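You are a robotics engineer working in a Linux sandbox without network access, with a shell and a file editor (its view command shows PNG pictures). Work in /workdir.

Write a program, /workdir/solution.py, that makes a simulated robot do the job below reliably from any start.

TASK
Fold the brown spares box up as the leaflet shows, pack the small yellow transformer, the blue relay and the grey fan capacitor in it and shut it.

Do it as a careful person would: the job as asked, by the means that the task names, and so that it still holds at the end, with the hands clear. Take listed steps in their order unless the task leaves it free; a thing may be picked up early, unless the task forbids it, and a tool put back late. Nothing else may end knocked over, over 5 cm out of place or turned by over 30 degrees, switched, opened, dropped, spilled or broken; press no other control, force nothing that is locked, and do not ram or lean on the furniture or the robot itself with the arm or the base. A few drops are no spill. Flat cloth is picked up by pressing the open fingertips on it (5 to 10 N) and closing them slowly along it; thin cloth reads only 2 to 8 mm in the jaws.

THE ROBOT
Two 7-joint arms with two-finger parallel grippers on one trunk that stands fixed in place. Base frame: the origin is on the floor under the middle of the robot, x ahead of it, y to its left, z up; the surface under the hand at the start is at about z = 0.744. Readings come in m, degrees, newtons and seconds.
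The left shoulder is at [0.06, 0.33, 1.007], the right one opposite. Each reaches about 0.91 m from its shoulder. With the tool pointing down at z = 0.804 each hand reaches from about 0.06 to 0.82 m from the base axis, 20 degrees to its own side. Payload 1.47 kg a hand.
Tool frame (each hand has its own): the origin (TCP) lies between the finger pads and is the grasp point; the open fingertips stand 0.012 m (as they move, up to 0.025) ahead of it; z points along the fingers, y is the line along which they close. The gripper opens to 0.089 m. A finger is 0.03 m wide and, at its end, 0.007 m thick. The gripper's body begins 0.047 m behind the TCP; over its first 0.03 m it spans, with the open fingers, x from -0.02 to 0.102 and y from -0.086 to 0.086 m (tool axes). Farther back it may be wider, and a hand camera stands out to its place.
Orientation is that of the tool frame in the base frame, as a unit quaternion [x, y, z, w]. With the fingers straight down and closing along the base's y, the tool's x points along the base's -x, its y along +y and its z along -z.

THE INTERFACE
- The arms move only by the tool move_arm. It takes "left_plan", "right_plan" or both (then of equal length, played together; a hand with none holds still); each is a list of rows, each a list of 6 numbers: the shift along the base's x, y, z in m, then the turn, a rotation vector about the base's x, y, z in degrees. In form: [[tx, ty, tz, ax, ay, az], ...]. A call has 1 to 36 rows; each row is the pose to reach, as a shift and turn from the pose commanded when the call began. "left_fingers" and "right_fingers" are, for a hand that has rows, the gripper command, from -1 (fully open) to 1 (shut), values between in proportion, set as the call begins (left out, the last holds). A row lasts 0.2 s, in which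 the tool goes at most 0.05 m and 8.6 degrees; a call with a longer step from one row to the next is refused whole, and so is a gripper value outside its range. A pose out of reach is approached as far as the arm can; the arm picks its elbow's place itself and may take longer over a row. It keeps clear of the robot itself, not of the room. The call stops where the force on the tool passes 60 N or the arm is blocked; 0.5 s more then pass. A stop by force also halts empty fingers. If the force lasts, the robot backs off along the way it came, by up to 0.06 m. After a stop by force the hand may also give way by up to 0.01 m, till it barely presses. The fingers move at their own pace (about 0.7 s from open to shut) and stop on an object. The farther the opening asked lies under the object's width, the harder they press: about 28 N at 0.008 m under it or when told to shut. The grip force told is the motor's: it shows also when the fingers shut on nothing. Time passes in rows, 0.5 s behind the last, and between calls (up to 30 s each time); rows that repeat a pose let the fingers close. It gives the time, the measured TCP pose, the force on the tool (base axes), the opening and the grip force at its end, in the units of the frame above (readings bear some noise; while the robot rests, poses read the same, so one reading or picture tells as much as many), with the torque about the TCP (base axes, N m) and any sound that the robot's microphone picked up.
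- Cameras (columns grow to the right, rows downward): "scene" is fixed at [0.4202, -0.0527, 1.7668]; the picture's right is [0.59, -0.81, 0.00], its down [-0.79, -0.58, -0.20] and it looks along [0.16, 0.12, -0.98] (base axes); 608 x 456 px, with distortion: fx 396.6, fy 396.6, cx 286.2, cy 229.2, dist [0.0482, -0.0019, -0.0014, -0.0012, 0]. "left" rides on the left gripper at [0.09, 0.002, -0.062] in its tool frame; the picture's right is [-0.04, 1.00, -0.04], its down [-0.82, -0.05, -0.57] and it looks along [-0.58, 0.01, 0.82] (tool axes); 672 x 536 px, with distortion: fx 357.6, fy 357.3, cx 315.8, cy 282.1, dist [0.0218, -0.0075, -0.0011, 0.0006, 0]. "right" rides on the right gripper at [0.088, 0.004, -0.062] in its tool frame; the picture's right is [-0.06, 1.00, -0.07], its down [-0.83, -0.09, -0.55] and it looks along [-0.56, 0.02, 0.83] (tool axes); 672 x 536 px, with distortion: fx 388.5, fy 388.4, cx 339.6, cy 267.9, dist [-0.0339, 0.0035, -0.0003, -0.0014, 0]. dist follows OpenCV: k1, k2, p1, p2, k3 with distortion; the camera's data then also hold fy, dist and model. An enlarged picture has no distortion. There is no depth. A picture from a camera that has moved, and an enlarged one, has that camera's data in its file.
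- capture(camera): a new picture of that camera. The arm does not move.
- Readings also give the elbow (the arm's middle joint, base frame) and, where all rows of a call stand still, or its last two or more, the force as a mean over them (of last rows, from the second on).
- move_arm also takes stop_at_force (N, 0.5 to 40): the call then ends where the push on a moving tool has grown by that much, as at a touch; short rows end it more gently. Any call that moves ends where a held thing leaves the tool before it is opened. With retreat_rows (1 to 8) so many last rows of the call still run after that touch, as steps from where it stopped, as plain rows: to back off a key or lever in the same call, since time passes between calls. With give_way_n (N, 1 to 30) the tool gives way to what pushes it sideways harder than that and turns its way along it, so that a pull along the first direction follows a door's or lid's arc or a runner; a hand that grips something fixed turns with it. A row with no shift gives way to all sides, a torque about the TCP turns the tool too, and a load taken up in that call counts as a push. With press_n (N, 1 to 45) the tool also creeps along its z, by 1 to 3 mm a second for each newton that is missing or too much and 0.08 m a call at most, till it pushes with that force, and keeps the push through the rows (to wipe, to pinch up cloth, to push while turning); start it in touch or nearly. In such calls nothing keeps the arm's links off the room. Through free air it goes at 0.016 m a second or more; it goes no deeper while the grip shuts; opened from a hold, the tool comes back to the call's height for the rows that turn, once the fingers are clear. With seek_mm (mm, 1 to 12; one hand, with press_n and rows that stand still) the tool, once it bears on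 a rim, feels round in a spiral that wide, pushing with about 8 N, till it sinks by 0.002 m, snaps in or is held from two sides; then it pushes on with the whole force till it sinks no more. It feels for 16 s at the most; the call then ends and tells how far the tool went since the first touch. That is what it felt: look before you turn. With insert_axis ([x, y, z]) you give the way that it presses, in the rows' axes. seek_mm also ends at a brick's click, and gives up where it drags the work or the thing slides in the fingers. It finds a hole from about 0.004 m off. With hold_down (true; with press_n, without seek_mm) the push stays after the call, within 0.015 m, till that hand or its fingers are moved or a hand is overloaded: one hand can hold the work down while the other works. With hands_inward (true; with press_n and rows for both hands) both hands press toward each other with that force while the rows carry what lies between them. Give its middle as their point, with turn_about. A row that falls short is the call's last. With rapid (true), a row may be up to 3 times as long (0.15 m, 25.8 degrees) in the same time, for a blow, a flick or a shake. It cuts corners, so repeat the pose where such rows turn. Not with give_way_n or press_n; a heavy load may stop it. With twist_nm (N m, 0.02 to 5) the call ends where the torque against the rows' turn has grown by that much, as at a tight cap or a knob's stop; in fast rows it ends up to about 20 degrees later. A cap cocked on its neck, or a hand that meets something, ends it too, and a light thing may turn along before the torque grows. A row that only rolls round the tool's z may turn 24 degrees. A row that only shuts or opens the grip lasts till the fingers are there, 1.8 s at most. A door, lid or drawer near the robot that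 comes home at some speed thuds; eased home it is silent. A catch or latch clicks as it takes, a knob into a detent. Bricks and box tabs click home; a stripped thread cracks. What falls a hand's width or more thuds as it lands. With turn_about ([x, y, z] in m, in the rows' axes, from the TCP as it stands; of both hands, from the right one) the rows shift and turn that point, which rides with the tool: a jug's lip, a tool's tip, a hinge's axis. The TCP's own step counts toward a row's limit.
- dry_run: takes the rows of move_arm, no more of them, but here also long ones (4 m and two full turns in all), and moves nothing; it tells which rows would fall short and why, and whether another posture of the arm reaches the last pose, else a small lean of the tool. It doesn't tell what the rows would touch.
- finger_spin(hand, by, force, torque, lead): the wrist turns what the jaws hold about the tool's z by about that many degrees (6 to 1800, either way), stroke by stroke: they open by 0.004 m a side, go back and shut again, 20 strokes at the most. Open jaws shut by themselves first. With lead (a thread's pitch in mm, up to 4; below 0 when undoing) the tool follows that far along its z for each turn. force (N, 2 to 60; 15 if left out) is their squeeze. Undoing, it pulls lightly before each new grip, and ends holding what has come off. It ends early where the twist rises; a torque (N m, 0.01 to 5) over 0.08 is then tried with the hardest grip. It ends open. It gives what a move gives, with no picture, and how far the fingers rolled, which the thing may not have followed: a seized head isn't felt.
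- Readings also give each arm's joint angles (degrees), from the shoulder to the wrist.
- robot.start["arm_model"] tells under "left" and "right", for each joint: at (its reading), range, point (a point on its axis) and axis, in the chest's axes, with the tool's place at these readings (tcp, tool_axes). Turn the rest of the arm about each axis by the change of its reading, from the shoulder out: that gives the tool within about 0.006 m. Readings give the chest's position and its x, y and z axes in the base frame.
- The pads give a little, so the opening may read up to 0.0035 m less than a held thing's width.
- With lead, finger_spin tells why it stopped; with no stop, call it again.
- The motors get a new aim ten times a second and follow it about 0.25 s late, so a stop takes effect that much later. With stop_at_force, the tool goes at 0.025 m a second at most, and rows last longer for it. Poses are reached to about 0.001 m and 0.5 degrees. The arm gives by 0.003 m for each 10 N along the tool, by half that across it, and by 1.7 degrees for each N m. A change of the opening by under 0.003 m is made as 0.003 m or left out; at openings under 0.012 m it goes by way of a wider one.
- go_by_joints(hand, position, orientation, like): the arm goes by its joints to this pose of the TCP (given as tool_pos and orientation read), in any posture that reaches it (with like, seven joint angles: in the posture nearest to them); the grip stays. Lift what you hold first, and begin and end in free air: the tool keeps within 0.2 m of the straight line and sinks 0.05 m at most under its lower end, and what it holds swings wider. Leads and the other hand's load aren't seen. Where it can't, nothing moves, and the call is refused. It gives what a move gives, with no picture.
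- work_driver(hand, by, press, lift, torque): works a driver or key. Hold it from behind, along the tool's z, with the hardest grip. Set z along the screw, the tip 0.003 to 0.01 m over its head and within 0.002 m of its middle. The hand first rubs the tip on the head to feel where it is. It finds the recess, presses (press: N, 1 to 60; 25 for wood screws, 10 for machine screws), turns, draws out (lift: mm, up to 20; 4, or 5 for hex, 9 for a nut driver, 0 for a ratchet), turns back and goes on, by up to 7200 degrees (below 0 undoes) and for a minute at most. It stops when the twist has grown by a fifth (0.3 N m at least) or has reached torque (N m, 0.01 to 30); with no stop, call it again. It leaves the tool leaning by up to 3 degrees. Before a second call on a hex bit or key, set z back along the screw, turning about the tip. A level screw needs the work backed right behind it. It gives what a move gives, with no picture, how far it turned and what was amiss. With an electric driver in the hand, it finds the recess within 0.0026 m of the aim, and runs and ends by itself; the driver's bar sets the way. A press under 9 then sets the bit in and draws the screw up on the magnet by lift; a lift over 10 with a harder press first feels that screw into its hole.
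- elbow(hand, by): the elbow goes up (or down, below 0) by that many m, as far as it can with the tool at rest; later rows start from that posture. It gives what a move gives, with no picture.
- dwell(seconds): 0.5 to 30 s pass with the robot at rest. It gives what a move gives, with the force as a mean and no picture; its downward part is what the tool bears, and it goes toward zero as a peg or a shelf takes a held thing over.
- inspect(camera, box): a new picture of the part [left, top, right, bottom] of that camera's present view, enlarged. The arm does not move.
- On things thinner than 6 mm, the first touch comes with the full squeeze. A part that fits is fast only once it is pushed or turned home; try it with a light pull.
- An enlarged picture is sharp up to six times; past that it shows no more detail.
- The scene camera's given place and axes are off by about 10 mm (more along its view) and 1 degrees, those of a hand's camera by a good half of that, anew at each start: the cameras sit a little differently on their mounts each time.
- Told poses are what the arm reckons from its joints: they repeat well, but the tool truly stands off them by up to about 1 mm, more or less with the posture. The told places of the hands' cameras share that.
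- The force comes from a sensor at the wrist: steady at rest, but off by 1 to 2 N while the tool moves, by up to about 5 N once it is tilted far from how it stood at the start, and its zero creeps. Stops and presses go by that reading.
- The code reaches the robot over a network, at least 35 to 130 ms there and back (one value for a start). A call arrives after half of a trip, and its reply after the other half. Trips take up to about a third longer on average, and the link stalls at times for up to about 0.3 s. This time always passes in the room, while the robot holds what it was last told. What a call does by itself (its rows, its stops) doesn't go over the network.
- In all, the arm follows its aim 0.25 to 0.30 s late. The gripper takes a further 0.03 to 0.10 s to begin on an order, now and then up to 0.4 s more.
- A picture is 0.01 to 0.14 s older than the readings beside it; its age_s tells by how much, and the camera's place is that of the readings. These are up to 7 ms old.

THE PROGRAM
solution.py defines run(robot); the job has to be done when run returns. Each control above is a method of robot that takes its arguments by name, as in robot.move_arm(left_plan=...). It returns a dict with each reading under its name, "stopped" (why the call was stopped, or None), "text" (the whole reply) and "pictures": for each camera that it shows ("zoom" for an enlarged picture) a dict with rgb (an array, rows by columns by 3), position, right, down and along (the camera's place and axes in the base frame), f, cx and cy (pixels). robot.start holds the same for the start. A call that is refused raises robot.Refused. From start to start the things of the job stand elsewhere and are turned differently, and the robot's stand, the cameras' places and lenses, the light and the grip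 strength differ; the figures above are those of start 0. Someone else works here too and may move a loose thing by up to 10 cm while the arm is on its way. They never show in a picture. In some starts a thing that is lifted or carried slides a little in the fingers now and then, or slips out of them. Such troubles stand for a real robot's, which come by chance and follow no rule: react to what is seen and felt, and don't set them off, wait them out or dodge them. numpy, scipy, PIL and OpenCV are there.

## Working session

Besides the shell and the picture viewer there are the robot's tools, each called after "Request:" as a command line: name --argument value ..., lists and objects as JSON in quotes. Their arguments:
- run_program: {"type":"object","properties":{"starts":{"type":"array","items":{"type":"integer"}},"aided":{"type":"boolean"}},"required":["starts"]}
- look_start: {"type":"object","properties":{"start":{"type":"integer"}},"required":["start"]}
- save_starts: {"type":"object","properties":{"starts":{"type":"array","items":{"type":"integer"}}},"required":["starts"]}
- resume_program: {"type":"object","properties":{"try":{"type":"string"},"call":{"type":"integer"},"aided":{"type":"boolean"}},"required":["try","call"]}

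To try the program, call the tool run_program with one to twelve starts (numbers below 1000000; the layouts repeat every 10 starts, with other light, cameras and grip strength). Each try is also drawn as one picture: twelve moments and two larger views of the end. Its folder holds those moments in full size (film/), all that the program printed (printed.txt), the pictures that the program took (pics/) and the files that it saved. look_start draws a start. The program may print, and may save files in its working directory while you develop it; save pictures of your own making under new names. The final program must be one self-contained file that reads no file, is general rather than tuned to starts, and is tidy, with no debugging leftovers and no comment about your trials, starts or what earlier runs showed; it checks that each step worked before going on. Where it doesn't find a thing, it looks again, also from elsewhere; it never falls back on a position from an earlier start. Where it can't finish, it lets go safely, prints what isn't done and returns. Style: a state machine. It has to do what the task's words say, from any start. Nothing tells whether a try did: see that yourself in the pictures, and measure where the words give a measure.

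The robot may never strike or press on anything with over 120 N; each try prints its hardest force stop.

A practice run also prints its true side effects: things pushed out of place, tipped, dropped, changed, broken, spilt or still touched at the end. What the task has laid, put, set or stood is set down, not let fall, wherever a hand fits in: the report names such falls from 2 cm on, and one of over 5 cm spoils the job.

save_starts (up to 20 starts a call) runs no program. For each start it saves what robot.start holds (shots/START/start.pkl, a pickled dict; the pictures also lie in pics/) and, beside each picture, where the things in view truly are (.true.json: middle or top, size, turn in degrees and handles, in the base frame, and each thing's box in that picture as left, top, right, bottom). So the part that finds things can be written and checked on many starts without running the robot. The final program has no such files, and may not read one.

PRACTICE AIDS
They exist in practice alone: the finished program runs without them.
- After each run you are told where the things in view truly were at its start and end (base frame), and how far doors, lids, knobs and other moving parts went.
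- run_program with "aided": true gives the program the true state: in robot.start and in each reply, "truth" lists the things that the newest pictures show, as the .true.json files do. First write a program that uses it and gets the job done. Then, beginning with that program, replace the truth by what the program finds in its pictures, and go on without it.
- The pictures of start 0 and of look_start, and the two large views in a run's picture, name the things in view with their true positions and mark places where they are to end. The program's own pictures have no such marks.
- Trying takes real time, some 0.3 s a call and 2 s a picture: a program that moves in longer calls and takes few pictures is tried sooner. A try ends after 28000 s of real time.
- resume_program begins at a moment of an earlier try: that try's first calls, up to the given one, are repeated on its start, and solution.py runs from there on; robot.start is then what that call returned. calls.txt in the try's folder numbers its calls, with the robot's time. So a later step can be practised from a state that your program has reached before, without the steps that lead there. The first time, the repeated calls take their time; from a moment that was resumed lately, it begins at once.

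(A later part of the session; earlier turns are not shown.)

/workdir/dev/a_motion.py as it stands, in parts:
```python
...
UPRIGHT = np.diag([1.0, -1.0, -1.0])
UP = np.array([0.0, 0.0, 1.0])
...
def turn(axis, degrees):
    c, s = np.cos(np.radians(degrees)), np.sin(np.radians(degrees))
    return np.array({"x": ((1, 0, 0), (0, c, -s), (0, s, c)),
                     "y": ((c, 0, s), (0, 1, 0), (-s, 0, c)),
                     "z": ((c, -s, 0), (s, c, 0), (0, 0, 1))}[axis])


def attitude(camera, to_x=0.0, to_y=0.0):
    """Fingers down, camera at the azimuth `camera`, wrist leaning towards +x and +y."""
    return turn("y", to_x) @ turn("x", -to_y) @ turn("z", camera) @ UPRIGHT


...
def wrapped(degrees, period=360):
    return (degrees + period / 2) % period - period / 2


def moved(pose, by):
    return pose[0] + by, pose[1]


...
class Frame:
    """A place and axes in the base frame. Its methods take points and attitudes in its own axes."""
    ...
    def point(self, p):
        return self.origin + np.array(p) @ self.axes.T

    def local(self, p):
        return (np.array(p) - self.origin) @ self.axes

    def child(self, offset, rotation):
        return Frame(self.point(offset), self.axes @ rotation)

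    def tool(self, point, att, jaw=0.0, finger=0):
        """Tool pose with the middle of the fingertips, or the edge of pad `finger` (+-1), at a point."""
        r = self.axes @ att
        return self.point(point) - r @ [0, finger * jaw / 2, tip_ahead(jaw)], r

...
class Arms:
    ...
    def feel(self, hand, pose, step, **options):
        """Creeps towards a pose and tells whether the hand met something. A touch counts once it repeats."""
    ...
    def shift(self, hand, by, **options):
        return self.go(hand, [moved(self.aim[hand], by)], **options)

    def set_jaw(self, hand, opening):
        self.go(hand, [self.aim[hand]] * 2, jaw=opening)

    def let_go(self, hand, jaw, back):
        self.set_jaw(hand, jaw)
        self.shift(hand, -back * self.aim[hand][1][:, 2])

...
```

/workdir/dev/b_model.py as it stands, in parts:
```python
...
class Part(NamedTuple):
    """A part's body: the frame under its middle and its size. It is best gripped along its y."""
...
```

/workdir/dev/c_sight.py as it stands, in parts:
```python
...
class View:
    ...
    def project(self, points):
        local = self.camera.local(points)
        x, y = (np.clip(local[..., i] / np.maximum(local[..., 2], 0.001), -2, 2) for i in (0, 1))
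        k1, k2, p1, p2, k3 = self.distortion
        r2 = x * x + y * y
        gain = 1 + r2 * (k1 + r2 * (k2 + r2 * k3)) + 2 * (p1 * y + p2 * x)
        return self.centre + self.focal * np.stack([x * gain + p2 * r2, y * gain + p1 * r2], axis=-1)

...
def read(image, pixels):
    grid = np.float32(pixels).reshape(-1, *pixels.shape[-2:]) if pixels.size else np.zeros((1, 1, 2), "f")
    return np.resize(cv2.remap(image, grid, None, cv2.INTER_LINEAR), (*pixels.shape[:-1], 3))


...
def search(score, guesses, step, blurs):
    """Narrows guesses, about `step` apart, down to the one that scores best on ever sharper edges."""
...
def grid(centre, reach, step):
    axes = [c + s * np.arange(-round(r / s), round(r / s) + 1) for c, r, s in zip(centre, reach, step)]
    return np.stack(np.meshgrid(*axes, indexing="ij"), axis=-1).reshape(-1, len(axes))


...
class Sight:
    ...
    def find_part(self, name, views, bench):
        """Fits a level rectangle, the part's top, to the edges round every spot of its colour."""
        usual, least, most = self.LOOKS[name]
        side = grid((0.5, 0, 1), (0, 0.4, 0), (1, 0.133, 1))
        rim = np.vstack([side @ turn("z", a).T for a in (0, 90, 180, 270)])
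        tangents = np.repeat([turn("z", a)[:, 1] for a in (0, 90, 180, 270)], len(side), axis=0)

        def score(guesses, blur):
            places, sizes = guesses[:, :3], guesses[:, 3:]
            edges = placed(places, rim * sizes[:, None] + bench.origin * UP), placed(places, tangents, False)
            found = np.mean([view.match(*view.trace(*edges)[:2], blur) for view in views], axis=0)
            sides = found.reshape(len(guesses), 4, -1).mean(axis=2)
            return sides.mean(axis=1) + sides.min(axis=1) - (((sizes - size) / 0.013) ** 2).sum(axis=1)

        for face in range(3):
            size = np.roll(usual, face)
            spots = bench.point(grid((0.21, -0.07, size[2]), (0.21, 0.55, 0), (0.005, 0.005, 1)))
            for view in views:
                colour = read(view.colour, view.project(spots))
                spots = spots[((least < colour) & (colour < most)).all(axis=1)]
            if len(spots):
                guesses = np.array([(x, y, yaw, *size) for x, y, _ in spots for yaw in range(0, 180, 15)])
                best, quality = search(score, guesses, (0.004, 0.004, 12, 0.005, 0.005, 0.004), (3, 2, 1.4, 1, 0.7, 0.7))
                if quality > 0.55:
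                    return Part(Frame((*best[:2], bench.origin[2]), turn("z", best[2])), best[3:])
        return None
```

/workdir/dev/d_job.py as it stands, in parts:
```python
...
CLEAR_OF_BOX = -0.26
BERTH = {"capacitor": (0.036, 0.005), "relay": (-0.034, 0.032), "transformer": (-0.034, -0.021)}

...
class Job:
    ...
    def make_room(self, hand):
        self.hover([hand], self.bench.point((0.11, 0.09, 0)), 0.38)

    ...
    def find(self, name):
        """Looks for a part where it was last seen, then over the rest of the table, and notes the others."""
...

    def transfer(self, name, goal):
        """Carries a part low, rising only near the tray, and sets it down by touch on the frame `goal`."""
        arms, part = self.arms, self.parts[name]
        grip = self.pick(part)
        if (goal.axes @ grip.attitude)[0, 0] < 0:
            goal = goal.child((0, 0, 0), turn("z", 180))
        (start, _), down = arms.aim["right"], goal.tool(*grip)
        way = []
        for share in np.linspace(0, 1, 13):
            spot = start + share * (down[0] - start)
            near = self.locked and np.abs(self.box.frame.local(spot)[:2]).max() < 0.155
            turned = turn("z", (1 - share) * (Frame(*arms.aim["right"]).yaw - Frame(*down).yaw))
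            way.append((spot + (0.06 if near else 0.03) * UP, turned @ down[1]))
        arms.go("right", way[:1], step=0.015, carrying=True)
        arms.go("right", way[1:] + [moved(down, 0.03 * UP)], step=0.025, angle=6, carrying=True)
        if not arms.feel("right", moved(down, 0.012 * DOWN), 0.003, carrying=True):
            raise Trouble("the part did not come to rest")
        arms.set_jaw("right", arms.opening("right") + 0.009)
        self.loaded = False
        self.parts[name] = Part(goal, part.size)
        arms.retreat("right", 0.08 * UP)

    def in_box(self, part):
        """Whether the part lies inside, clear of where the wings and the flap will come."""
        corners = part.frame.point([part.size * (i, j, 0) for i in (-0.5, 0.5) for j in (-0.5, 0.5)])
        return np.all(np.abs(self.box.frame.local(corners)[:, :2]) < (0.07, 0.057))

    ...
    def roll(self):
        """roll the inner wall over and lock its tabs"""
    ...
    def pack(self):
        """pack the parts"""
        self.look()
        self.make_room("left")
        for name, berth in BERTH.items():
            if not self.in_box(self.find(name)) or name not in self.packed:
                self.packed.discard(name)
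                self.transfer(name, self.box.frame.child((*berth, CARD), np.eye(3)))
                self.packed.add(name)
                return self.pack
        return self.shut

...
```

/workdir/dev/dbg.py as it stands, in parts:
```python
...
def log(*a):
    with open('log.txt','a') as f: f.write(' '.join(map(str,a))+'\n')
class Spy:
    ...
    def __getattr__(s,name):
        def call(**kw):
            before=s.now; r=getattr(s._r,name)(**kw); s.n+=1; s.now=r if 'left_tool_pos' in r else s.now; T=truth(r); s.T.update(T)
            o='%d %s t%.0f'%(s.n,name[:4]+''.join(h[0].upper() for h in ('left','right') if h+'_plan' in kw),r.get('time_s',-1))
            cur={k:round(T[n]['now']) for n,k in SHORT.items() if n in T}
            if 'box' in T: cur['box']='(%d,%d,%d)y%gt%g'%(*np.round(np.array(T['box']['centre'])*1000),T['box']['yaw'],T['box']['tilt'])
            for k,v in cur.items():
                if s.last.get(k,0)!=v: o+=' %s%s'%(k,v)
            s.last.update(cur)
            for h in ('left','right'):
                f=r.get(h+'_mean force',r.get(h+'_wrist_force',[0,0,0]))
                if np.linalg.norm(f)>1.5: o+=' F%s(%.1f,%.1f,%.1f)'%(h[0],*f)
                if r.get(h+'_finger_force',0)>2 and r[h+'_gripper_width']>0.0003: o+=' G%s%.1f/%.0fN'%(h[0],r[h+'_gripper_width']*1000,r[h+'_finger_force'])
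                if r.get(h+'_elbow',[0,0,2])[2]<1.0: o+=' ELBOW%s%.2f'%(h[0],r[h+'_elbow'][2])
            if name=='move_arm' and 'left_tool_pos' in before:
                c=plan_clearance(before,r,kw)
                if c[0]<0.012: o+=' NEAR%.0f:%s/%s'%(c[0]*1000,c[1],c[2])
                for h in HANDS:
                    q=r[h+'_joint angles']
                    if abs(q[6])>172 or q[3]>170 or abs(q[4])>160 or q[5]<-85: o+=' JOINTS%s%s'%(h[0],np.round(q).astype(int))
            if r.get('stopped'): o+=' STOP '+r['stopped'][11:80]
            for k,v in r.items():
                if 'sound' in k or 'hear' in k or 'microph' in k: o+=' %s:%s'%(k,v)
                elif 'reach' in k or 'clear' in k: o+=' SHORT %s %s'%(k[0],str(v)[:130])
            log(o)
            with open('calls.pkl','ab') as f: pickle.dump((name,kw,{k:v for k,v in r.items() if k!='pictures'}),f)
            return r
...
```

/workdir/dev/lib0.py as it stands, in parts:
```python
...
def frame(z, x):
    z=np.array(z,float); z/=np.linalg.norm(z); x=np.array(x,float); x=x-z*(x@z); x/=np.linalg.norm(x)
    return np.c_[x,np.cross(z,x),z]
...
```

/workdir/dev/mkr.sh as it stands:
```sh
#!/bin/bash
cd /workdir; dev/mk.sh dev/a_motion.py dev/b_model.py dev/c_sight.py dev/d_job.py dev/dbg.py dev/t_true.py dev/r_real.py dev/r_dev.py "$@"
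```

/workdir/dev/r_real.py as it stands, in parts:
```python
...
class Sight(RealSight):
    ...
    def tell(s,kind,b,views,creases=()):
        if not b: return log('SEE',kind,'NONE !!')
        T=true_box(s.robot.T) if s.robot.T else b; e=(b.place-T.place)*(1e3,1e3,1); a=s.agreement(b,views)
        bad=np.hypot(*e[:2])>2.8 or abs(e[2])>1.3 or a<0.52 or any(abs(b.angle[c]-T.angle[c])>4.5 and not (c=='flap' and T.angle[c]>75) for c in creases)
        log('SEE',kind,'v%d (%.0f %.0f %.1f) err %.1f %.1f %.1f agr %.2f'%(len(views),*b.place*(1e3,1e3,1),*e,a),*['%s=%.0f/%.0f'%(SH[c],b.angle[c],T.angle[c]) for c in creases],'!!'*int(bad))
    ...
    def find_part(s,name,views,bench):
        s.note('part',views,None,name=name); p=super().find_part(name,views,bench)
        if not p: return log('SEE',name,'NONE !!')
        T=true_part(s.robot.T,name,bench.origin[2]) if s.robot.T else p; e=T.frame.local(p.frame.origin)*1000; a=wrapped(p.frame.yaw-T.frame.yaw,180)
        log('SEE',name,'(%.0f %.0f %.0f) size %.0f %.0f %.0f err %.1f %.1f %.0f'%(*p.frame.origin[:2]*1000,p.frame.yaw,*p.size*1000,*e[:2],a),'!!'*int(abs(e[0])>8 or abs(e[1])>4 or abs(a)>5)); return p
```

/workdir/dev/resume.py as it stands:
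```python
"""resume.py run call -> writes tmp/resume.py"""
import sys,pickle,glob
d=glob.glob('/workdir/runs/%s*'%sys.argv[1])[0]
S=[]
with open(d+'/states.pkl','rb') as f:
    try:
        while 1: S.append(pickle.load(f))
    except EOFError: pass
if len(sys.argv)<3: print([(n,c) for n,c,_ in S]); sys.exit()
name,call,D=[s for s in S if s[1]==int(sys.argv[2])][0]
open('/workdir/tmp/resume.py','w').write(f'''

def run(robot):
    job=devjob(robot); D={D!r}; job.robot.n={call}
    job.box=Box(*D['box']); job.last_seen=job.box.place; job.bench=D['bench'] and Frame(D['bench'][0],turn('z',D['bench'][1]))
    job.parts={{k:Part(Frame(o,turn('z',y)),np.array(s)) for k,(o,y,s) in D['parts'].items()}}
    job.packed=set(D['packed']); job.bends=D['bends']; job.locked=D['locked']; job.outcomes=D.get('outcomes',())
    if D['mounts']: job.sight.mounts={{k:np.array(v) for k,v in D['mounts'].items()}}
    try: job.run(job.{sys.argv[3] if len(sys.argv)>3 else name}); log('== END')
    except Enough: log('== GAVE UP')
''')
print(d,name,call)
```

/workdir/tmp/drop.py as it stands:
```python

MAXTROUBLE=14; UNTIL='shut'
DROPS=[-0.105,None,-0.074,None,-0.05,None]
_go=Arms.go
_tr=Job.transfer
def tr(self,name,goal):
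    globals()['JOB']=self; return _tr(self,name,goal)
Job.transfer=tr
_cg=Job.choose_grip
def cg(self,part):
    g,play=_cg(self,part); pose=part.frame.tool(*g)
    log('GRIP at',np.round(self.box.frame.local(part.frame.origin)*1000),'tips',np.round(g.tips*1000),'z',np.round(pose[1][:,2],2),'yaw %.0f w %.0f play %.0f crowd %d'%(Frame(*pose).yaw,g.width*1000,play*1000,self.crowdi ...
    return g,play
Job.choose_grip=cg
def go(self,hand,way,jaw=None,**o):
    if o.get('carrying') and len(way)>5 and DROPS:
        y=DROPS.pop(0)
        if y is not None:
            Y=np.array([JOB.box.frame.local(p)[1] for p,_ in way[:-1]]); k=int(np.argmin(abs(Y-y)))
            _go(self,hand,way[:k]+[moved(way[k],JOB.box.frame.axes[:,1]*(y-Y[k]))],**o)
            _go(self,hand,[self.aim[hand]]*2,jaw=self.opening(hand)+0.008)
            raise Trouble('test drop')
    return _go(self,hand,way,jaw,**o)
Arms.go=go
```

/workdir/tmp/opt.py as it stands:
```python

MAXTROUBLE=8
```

```bash
cd /workdir; python3 - <<'E'
c=open('dev/c_sight.py').read()
x=c[c.index("        for face in range(3):"):]
c=c.replace(x,'''        part, to_beat = None, 0.55
        for face, handicap in enumerate((0, 0.12, 0.12)):
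            size = np.roll(usual, face)
            spots = bench.point(grid((0.21, -0.07, size[2]), (0.21, 0.55, 0), (0.005, 0.005, 1)))
            for view in views:
                colour = read(view.colour, view.project(spots))
                spots = spots[((least < colour) & (colour < most)).all(axis=1)]
            if len(spots):
                guesses = np.array([(x, y, yaw, *size) for x, y, _ in spots for yaw in range(0, 180, 15)])
                best, quality = search(score, guesses, (0.004, 0.004, 12, 0.005, 0.005, 0.004), (3, 2, 1.4, 1, 0.7, 0.7))
                if quality - handicap > to_beat:
                    to_beat = quality - handicap
                    part = Part(Frame((*best[:2], bench.origin[2]), turn("z", best[2])), best[3:])
        return part
''')
open('dev/c_sight.py','w').write(c)
d=open('dev/d_job.py').read()
def rep(x,y):
    global d
    assert d.count(x)==1,(x,d.count(x)); d=d.replace(x,y)
rep('''    def transfer(self, name, goal):
        """Carries a part low, rising only near the tray, and sets it down by touch on the frame `goal`."""
''','''    def transfer(self, name, goal, tilt=0):
        """Carries a part low, rising only near the tray, and sets it down by touch on the frame `goal`.

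        With `tilt`, a part that stands on end is leaned past its balance, so that it settles on its side.
        """
''')
rep('''        arms.go("right", way[:1], step=0.015, carrying=True)
''','''        down = down[0], down[1] @ turn("y", tilt)
        arms.go("right", way[:1], step=0.015, carrying=True)
''')
rep('''                self.packed.discard(name)
''','''                self.packed.discard(name)
                if self.parts[name].size[2] > TOO_TALL:
                    self.transfer(name, self.box.frame.child(BEFORE_BOX, np.eye(3)), tilt=50)
                    self.find(name)
''')
rep('''BERTH = {''','''BEFORE_BOX = (0.03, -0.2, 0)
TOO_TALL = 0.033
BERTH = {''')
open('dev/d_job.py','w').write(d)
exec(open('dev/a_motion.py').read())
print(np.round(UPRIGHT@turn('y',50)-attitude(0,-50),3))
E
sed -i "s/MAXTROUBLE=14; UNTIL='shut'/MAXTROUBLE=14/" tmp/drop.py; dev/mkr.sh tmp/resume.py tmp/drop.py
```

```text
[[0. 0. 0.]
 [0. 0. 0.]
 [0. 0. 0.]]
```

Request:
resume_program --try "061_start9" --call 357 --aided true

```text
start 9: the program ran to its end; ended at 1303 s after 373 calls; force stops 0; side effects: none; picture: runs/062_start9/film.png
truly, at the start (base frame, m): brown spares box middle [0.629, 0.14, 0.744], turned -2.0 degrees; small yellow transformer middle [0.785, 0.085, 0.753], turned 30.0 degrees; brown spares box inside top [0.629, 0.142, 0.745], turned -2.0 degrees; blue relay middle [0.76, -0.1, 0.753], turned 154.0 degrees; grey fan capacitor middle [0.653, -0.186, 0.752], turned -82.0 degrees; brown spares box left back ear middle [0.522, 0.244, 0.744], turned to 0.0 degrees (shut 90.0, open 0.0); brown spares box left side middle [0.518, 0.144, 0.744], turned to -0.0 degrees (shut 90.0, open 0.0); brown spares box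 left lid wing middle [0.535, 0.343, 0.744], turned to 0.0 degrees (shut 90.0, open 0.0); brown spares box left front ear middle [0.514, 0.042, 0.744], turned to -0.0 degrees (shut 90.0, open 0.0); brown spares box back wall middle [0.632, 0.241, 0.744], turned to -0.0 degrees (shut 90.0, open 0.0); brown spares box lid middle [0.636, 0.336, 0.744], turned to 0.0 degrees (shut 90.0, open 0.0); brown spares box front wall middle [0.625, 0.039, 0.744], turned to -0.0 degrees (shut 90.0, open 0.0)
truly, at the end (base frame, m): brown spares box middle [0.6, -0.004, 0.744], turned 0.0 degrees; small yellow transformer middle [0.549, -0.299, 0.753], turned -7.0 degrees; brown spares box inside top [0.6, -0.003, 0.745], turned 0.0 degrees; blue relay middle [0.554, -0.078, 0.805], turned 178.0 degrees; grey fan capacitor middle [0.636, 0.0, 0.755], turned -90.0 degrees; brown spares box lid flap middle [0.601, 0.215, 0.888], turned to 54.9 degrees (shut 90.0, open 0.0); brown spares box lid middle [0.601, 0.163, 0.822], turned to 0.2 degrees (shut 90.0, open 0.0); brown spares box left lid wing middle [0.52, 0.153, 0.838], turned to 94.7 degrees (shut 90.0, open 0.0); brown spares box right lid wing middle [0.68, 0.153, 0.837], turned to 98.9 degrees (shut 90.0, open 0.0); brown spares box back wall middle [0.601, 0.091, 0.76], turned to 40.6 degrees (shut 90.0, open 0.0); brown spares box left back ear middle [0.541, 0.068, 0.768], turned to 91.6 degrees (shut 90.0, open 0.0); brown spares box right back ear middle [0.659, 0.069, 0.767], turned to 90.4 degrees (shut 90.0, open 0.0); brown spares box left side middle [0.514, -0.004, 0.768], turned to 90.1 degrees (shut 90.0, open 0.0); brown spares box right side middle [0.686, -0.004, 0.768], turned to 91.4 degrees (shut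 90.0, open 0.0); brown spares box wall top middle [0.6, -0.078, 0.792], turned to 85.7 degrees (shut 90.0, open 0.0); brown spares box inner wall middle [0.6, -0.074, 0.769], turned to 93.4 degrees (shut 90.0, open 0.0)
truly, parts that move: brown spares box left back ear turns from 90 (shut) to 0 (open) degrees: 0 at the start, 0 to 91.6 on the way, 91.6 at the end; brown spares box left side turns from 90 (shut) to 0 (open) degrees: -0 at the start, -0 to 90.1 on the way, 90.1 at the end; brown spares box left lid wing turns from 90 (shut) to 0 (open) degrees: 0 at the start, 0 to 94.8 on the way, 94.7 at the end; brown spares box left front ear turns from 90 (shut) to 0 (open) degrees: -0 at the start, -0 to 89.6 on the way, 89.6 at the end; brown spares box back wall turns from 90 (shut) to 0 (open) degrees: -0 at the start, -0 to 40.7 on the way, 40.6 at the end; brown spares box lid turns from 90 (shut) to 0 (open) degrees: 0 at the start, 0 to 0.3 on the way, 0.2 at the end; brown spares box front wall turns from 90 (shut) to 0 (open) degrees: -0 at the start, -0 to 89.4 on the way, 89.4 at the end; brown spares box lid flap turns from 90 (shut) to 0 (open) degrees: 54.9 at the start, 54.9 to 54.9 on the way, 54.9 at the end
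```

```bash
cd /workdir; tail -3 runs/062*/log.txt | cut -c1-150; cat > tmp/stand.py <<'E'

DROPS=[]
STAND=['capacitor','relay']
_pack=Job.pack
def pack(self):
    """pack the parts"""
    while STAND:
        name=STAND.pop(0); self.make_room('left'); part=self.find(name); a=self.arms
        q=1 if name=='capacitor' else 0
        yaw=wrapped(part.frame.yaw+90*q,180); F=Frame(part.frame.origin,turn('z',yaw))
        p=F.tool((0,0,0.016),attitude(0,-50),0.03)
        a.go('right',[moved(p,0.07*UP)],jaw=0.06); a.go('right',[p],step=0.01); a.set_jaw('right',0); a.shift('right',0.06*UP)
        G=Frame(self.bench.point((0.2,-0.42+0.1*len(STAND),0)),F.axes); d=G.tool((0,0,0.01),attitude(0,22),0.03)
        a.go('right',[moved(d,0.05*UP)]); a.feel('right',d,0.003); a.let_go('right',0.06,0.08)
    return _pack(self)
Job.pack=pack
def tr(self,name,goal,tilt=0):
    log('GRIP transfer',name,tilt); return _tr(self,name,goal,tilt)
Job.transfer=tr
E
dev/mkr.sh tmp/resume.py tmp/drop.py tmp/stand.py
```

```text
730 go_b t1303 Fr(1.2,-0.8,0.5)
PRINT Not done: pack the parts; shut the lid
== END
```

Request:
resume_program --try "061_start9" --call 357 --aided true

```text
start 9: the program ran to its end; ended at 1118 s after 189 calls; force stops 0; side effects: none; picture: runs/063_start9/film.png
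truly, at the start (base frame, m): brown spares box middle [0.629, 0.14, 0.744], turned -2.0 degrees; small yellow transformer middle [0.785, 0.085, 0.753], turned 30.0 degrees; brown spares box inside top [0.629, 0.142, 0.745], turned -2.0 degrees; blue relay middle [0.76, -0.1, 0.753], turned 154.0 degrees; grey fan capacitor middle [0.653, -0.186, 0.752], turned -82.0 degrees; brown spares box left back ear middle [0.522, 0.244, 0.744], turned to 0.0 degrees (shut 90.0, open 0.0); brown spares box left side middle [0.518, 0.144, 0.744], turned to -0.0 degrees (shut 90.0, open 0.0); brown spares box left lid wing middle [0.535, 0.343, 0.744], turned to 0.0 degrees (shut 90.0, open 0.0); brown spares box left front ear middle [0.514, 0.042, 0.744], turned to -0.0 degrees (shut 90.0, open 0.0); brown spares box back wall middle [0.632, 0.241, 0.744], turned to -0.0 degrees (shut 90.0, open 0.0); brown spares box lid middle [0.636, 0.336, 0.744], turned to 0.0 degrees (shut 90.0, open 0.0); brown spares box front wall middle [0.625, 0.039, 0.744], turned to -0.0 degrees (shut 90.0, open 0.0)
truly, at the end (base frame, m): brown spares box middle [0.602, -0.007, 0.744], turned 0.0 degrees; brown spares box inside top [0.602, -0.005, 0.745], turned 0.0 degrees; brown spares box wall top middle [0.602, -0.08, 0.792], turned to 85.7 degrees (shut 90.0, open 0.0); brown spares box lid flap middle [0.602, -0.072, 0.771], turned to 86.7 degrees (shut 90.0, open 0.0); brown spares box front wall middle [0.602, -0.083, 0.768], turned to 89.4 degrees (shut 90.0, open 0.0); brown spares box inner wall middle [0.602, -0.076, 0.769], turned to 93.4 degrees (shut 90.0, open 0.0); brown spares box lid middle [0.602, 0.001, 0.791], turned to 92.9 degrees (shut 90.0, open 0.0); brown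 spares box left lid wing middle [0.522, -0.002, 0.773], turned to 94.2 degrees (shut 90.0, open 0.0); brown spares box left side middle [0.516, -0.006, 0.768], turned to 90.1 degrees (shut 90.0, open 0.0); brown spares box back wall middle [0.603, 0.071, 0.768], turned to 87.4 degrees (shut 90.0, open 0.0); brown spares box right lid wing middle [0.682, -0.003, 0.773], turned to 98.3 degrees (shut 90.0, open 0.0); brown spares box right side middle [0.688, -0.007, 0.768], turned to 91.4 degrees (shut 90.0, open 0.0)
truly, parts that move: brown spares box left back ear turns from 90 (shut) to 0 (open) degrees: 0 at the start, 0 to 91.6 on the way, 89.4 at the end; brown spares box left side turns from 90 (shut) to 0 (open) degrees: -0 at the start, -0 to 90.1 on the way, 90.1 at the end; brown spares box left lid wing turns from 90 (shut) to 0 (open) degrees: 0 at the start, 0 to 94.8 on the way, 94.2 at the end; brown spares box left front ear turns from 90 (shut) to 0 (open) degrees: -0 at the start, -0 to 89.6 on the way, 89.6 at the end; brown spares box back wall turns from 90 (shut) to 0 (open) degrees: -0 at the start, -0 to 90.5 on the way, 87.4 at the end; brown spares box lid turns from 90 (shut) to 0 (open) degrees: 0 at the start, 0 to 92.9 on the way, 92.9 at the end; brown spares box front wall turns from 90 (shut) to 0 (open) degrees: -0 at the start, -0 to 89.4 on the way, 89.4 at the end; brown spares box lid flap turns from 90 (shut) to 0 (open) degrees: 54.9 at the start, 54.8 to 98.8 on the way, 86.7 at the end
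```

```bash
cd /workdir; grep -E "^==|GRIP|PRINT|!!|heard" runs/063*/log.txt | grep -v NONE | cut -c1-150
```

```text
== pack at call 357
SEE capacitor (645 -338 83) size 18 29 46 err 2.0 5.4 1 !!
PRINT While trying to pack the parts: a pose is out of reach
== pack at call 389
SEE capacitor (646 -339 83) size 18 29 47 err 1.1 4.7 1 !!
SEE relay (643 -440 86) size 30 22 38 err 0.3 0.4 -88 !!
SEE transformer (552 -300 83) size 38 37 19 err 2.7 -0.4 90 !!
GRIP transfer capacitor 50
GRIP at [  44. -335.    0.] tips [0. 0. 6.] z [ 0.  0. -1.] yaw 83 w 29 play 22 crowd 0
SEE transformer (553 -299 84) size 38 37 19 err 3.9 0.4 -89 !!
GRIP transfer capacitor 0
GRIP at [  37. -195.    0.] tips [0. 0. 6.] z [ 0.  0. -1.] yaw -89 w 46 play 22 crowd 0
== pack at call 422
SEE relay (643 -439 85) size 30 22 38 err -0.2 0.5 -89 !!
GRIP transfer relay 50
GRIP at [  42. -436.    0.] tips [0. 0. 6.] z [ 0.  0. -1.] yaw 85 w 22 play 22 crowd 0
SEE relay (625 -202 90) size 22 38 29 err -4.1 -1.0 -90 !!
SEE transformer (552 -299 82) size 38 37 19 err 3.4 0.1 89 !!
GRIP transfer relay 0
GRIP at [  25. -198.    0.] tips [0. 0. 6.] z [ 0.  0. -1.] yaw -90 w 38 play 22 crowd 0
== pack at call 458
SEE relay (568 33 2) size 22 38 32 err -4.4 -0.4 -88 !!
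SEE relay (568 34 -1) size 22 38 33 err -5.3 -0.2 89 !!
GRIP transfer transformer 0
GRIP at [ -53. -295.    0.] tips [0. 0. 6.] z [ 0.  0. -1.] yaw -7 w 38 play 22 crowd 0
== pack at call 485
SEE relay (568 36 -1) size 22 38 32 err -5.1 -1.3 90 !!
SEE transformer (563 -23 89) size 39 36 20 err -4.7 -0.2 89 !!
SEE relay (568 36 -2) size 22 38 31 err -5.4 -0.9 89 !!
GRIP transfer relay 0
GRIP at [-33.  39.   0.] tips [0. 0. 9.] z [-0.01 -0.17 -0.98] yaw 88 w 30 play 22 crowd 2
== pack at call 508
SEE relay (567 32 0) size 22 38 33 err -4.7 -0.2 -90 !!
SEE transformer (572 -23 90) size 38 37 22 err 4.2 -0.5 90 !!
SEE relay (567 33 0) size 22 38 32 err -3.9 -0.2 -90 !!
SEE relay (567 33 1) size 23 38 32 err -3.8 -0.1 -89 !!
== shut at call 525
== shut at call 543
== END
```

```bash
cd /workdir; python3 - <<'E'
d=open('dev/d_job.py').read()
x='np.all(np.abs(self.box.frame.local(corners)[:, :2]) < (0.07, 0.057))'
assert x in d
d=d.replace(x,'np.all(np.abs(self.box.frame.local(corners)[:, :2] - (0, 0.006)) < (0.07, 0.062))')
open('dev/d_job.py','w').write(d)
r=open('dev/r_real.py').read()
r=r.replace("a=wrapped(p.frame.yaw-T.frame.yaw,180)","a=wrapped(p.frame.yaw-T.frame.yaw,90 if name=='transformer' else 180); near=abs(views[1].told.origin[1]-0.03-p.frame.origin[1])<0.07").replace("'!!'*int(abs(e[0])>8 or abs(e[1])>4 or abs(a)>5)","'!!'*int(near and (abs(e[0])>8 or abs(e[1])>4 or abs(a)>5))").replace("if not p: return log('SEE',name,'NONE !!')","if not p: return log('SEE',name,'NONE')").replace(">4.5 and not",">(7.5 if 'wing' in c else 4.5) and not")
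open('dev/r_real.py','w').write(r)
s=open('dev/dbg.py').read().replace('q[3]>170','q[3]>180'); open('dev/dbg.py','w').write(s)
E
dev/mkr.sh tmp/opt.py
```

```text
(no output)
```

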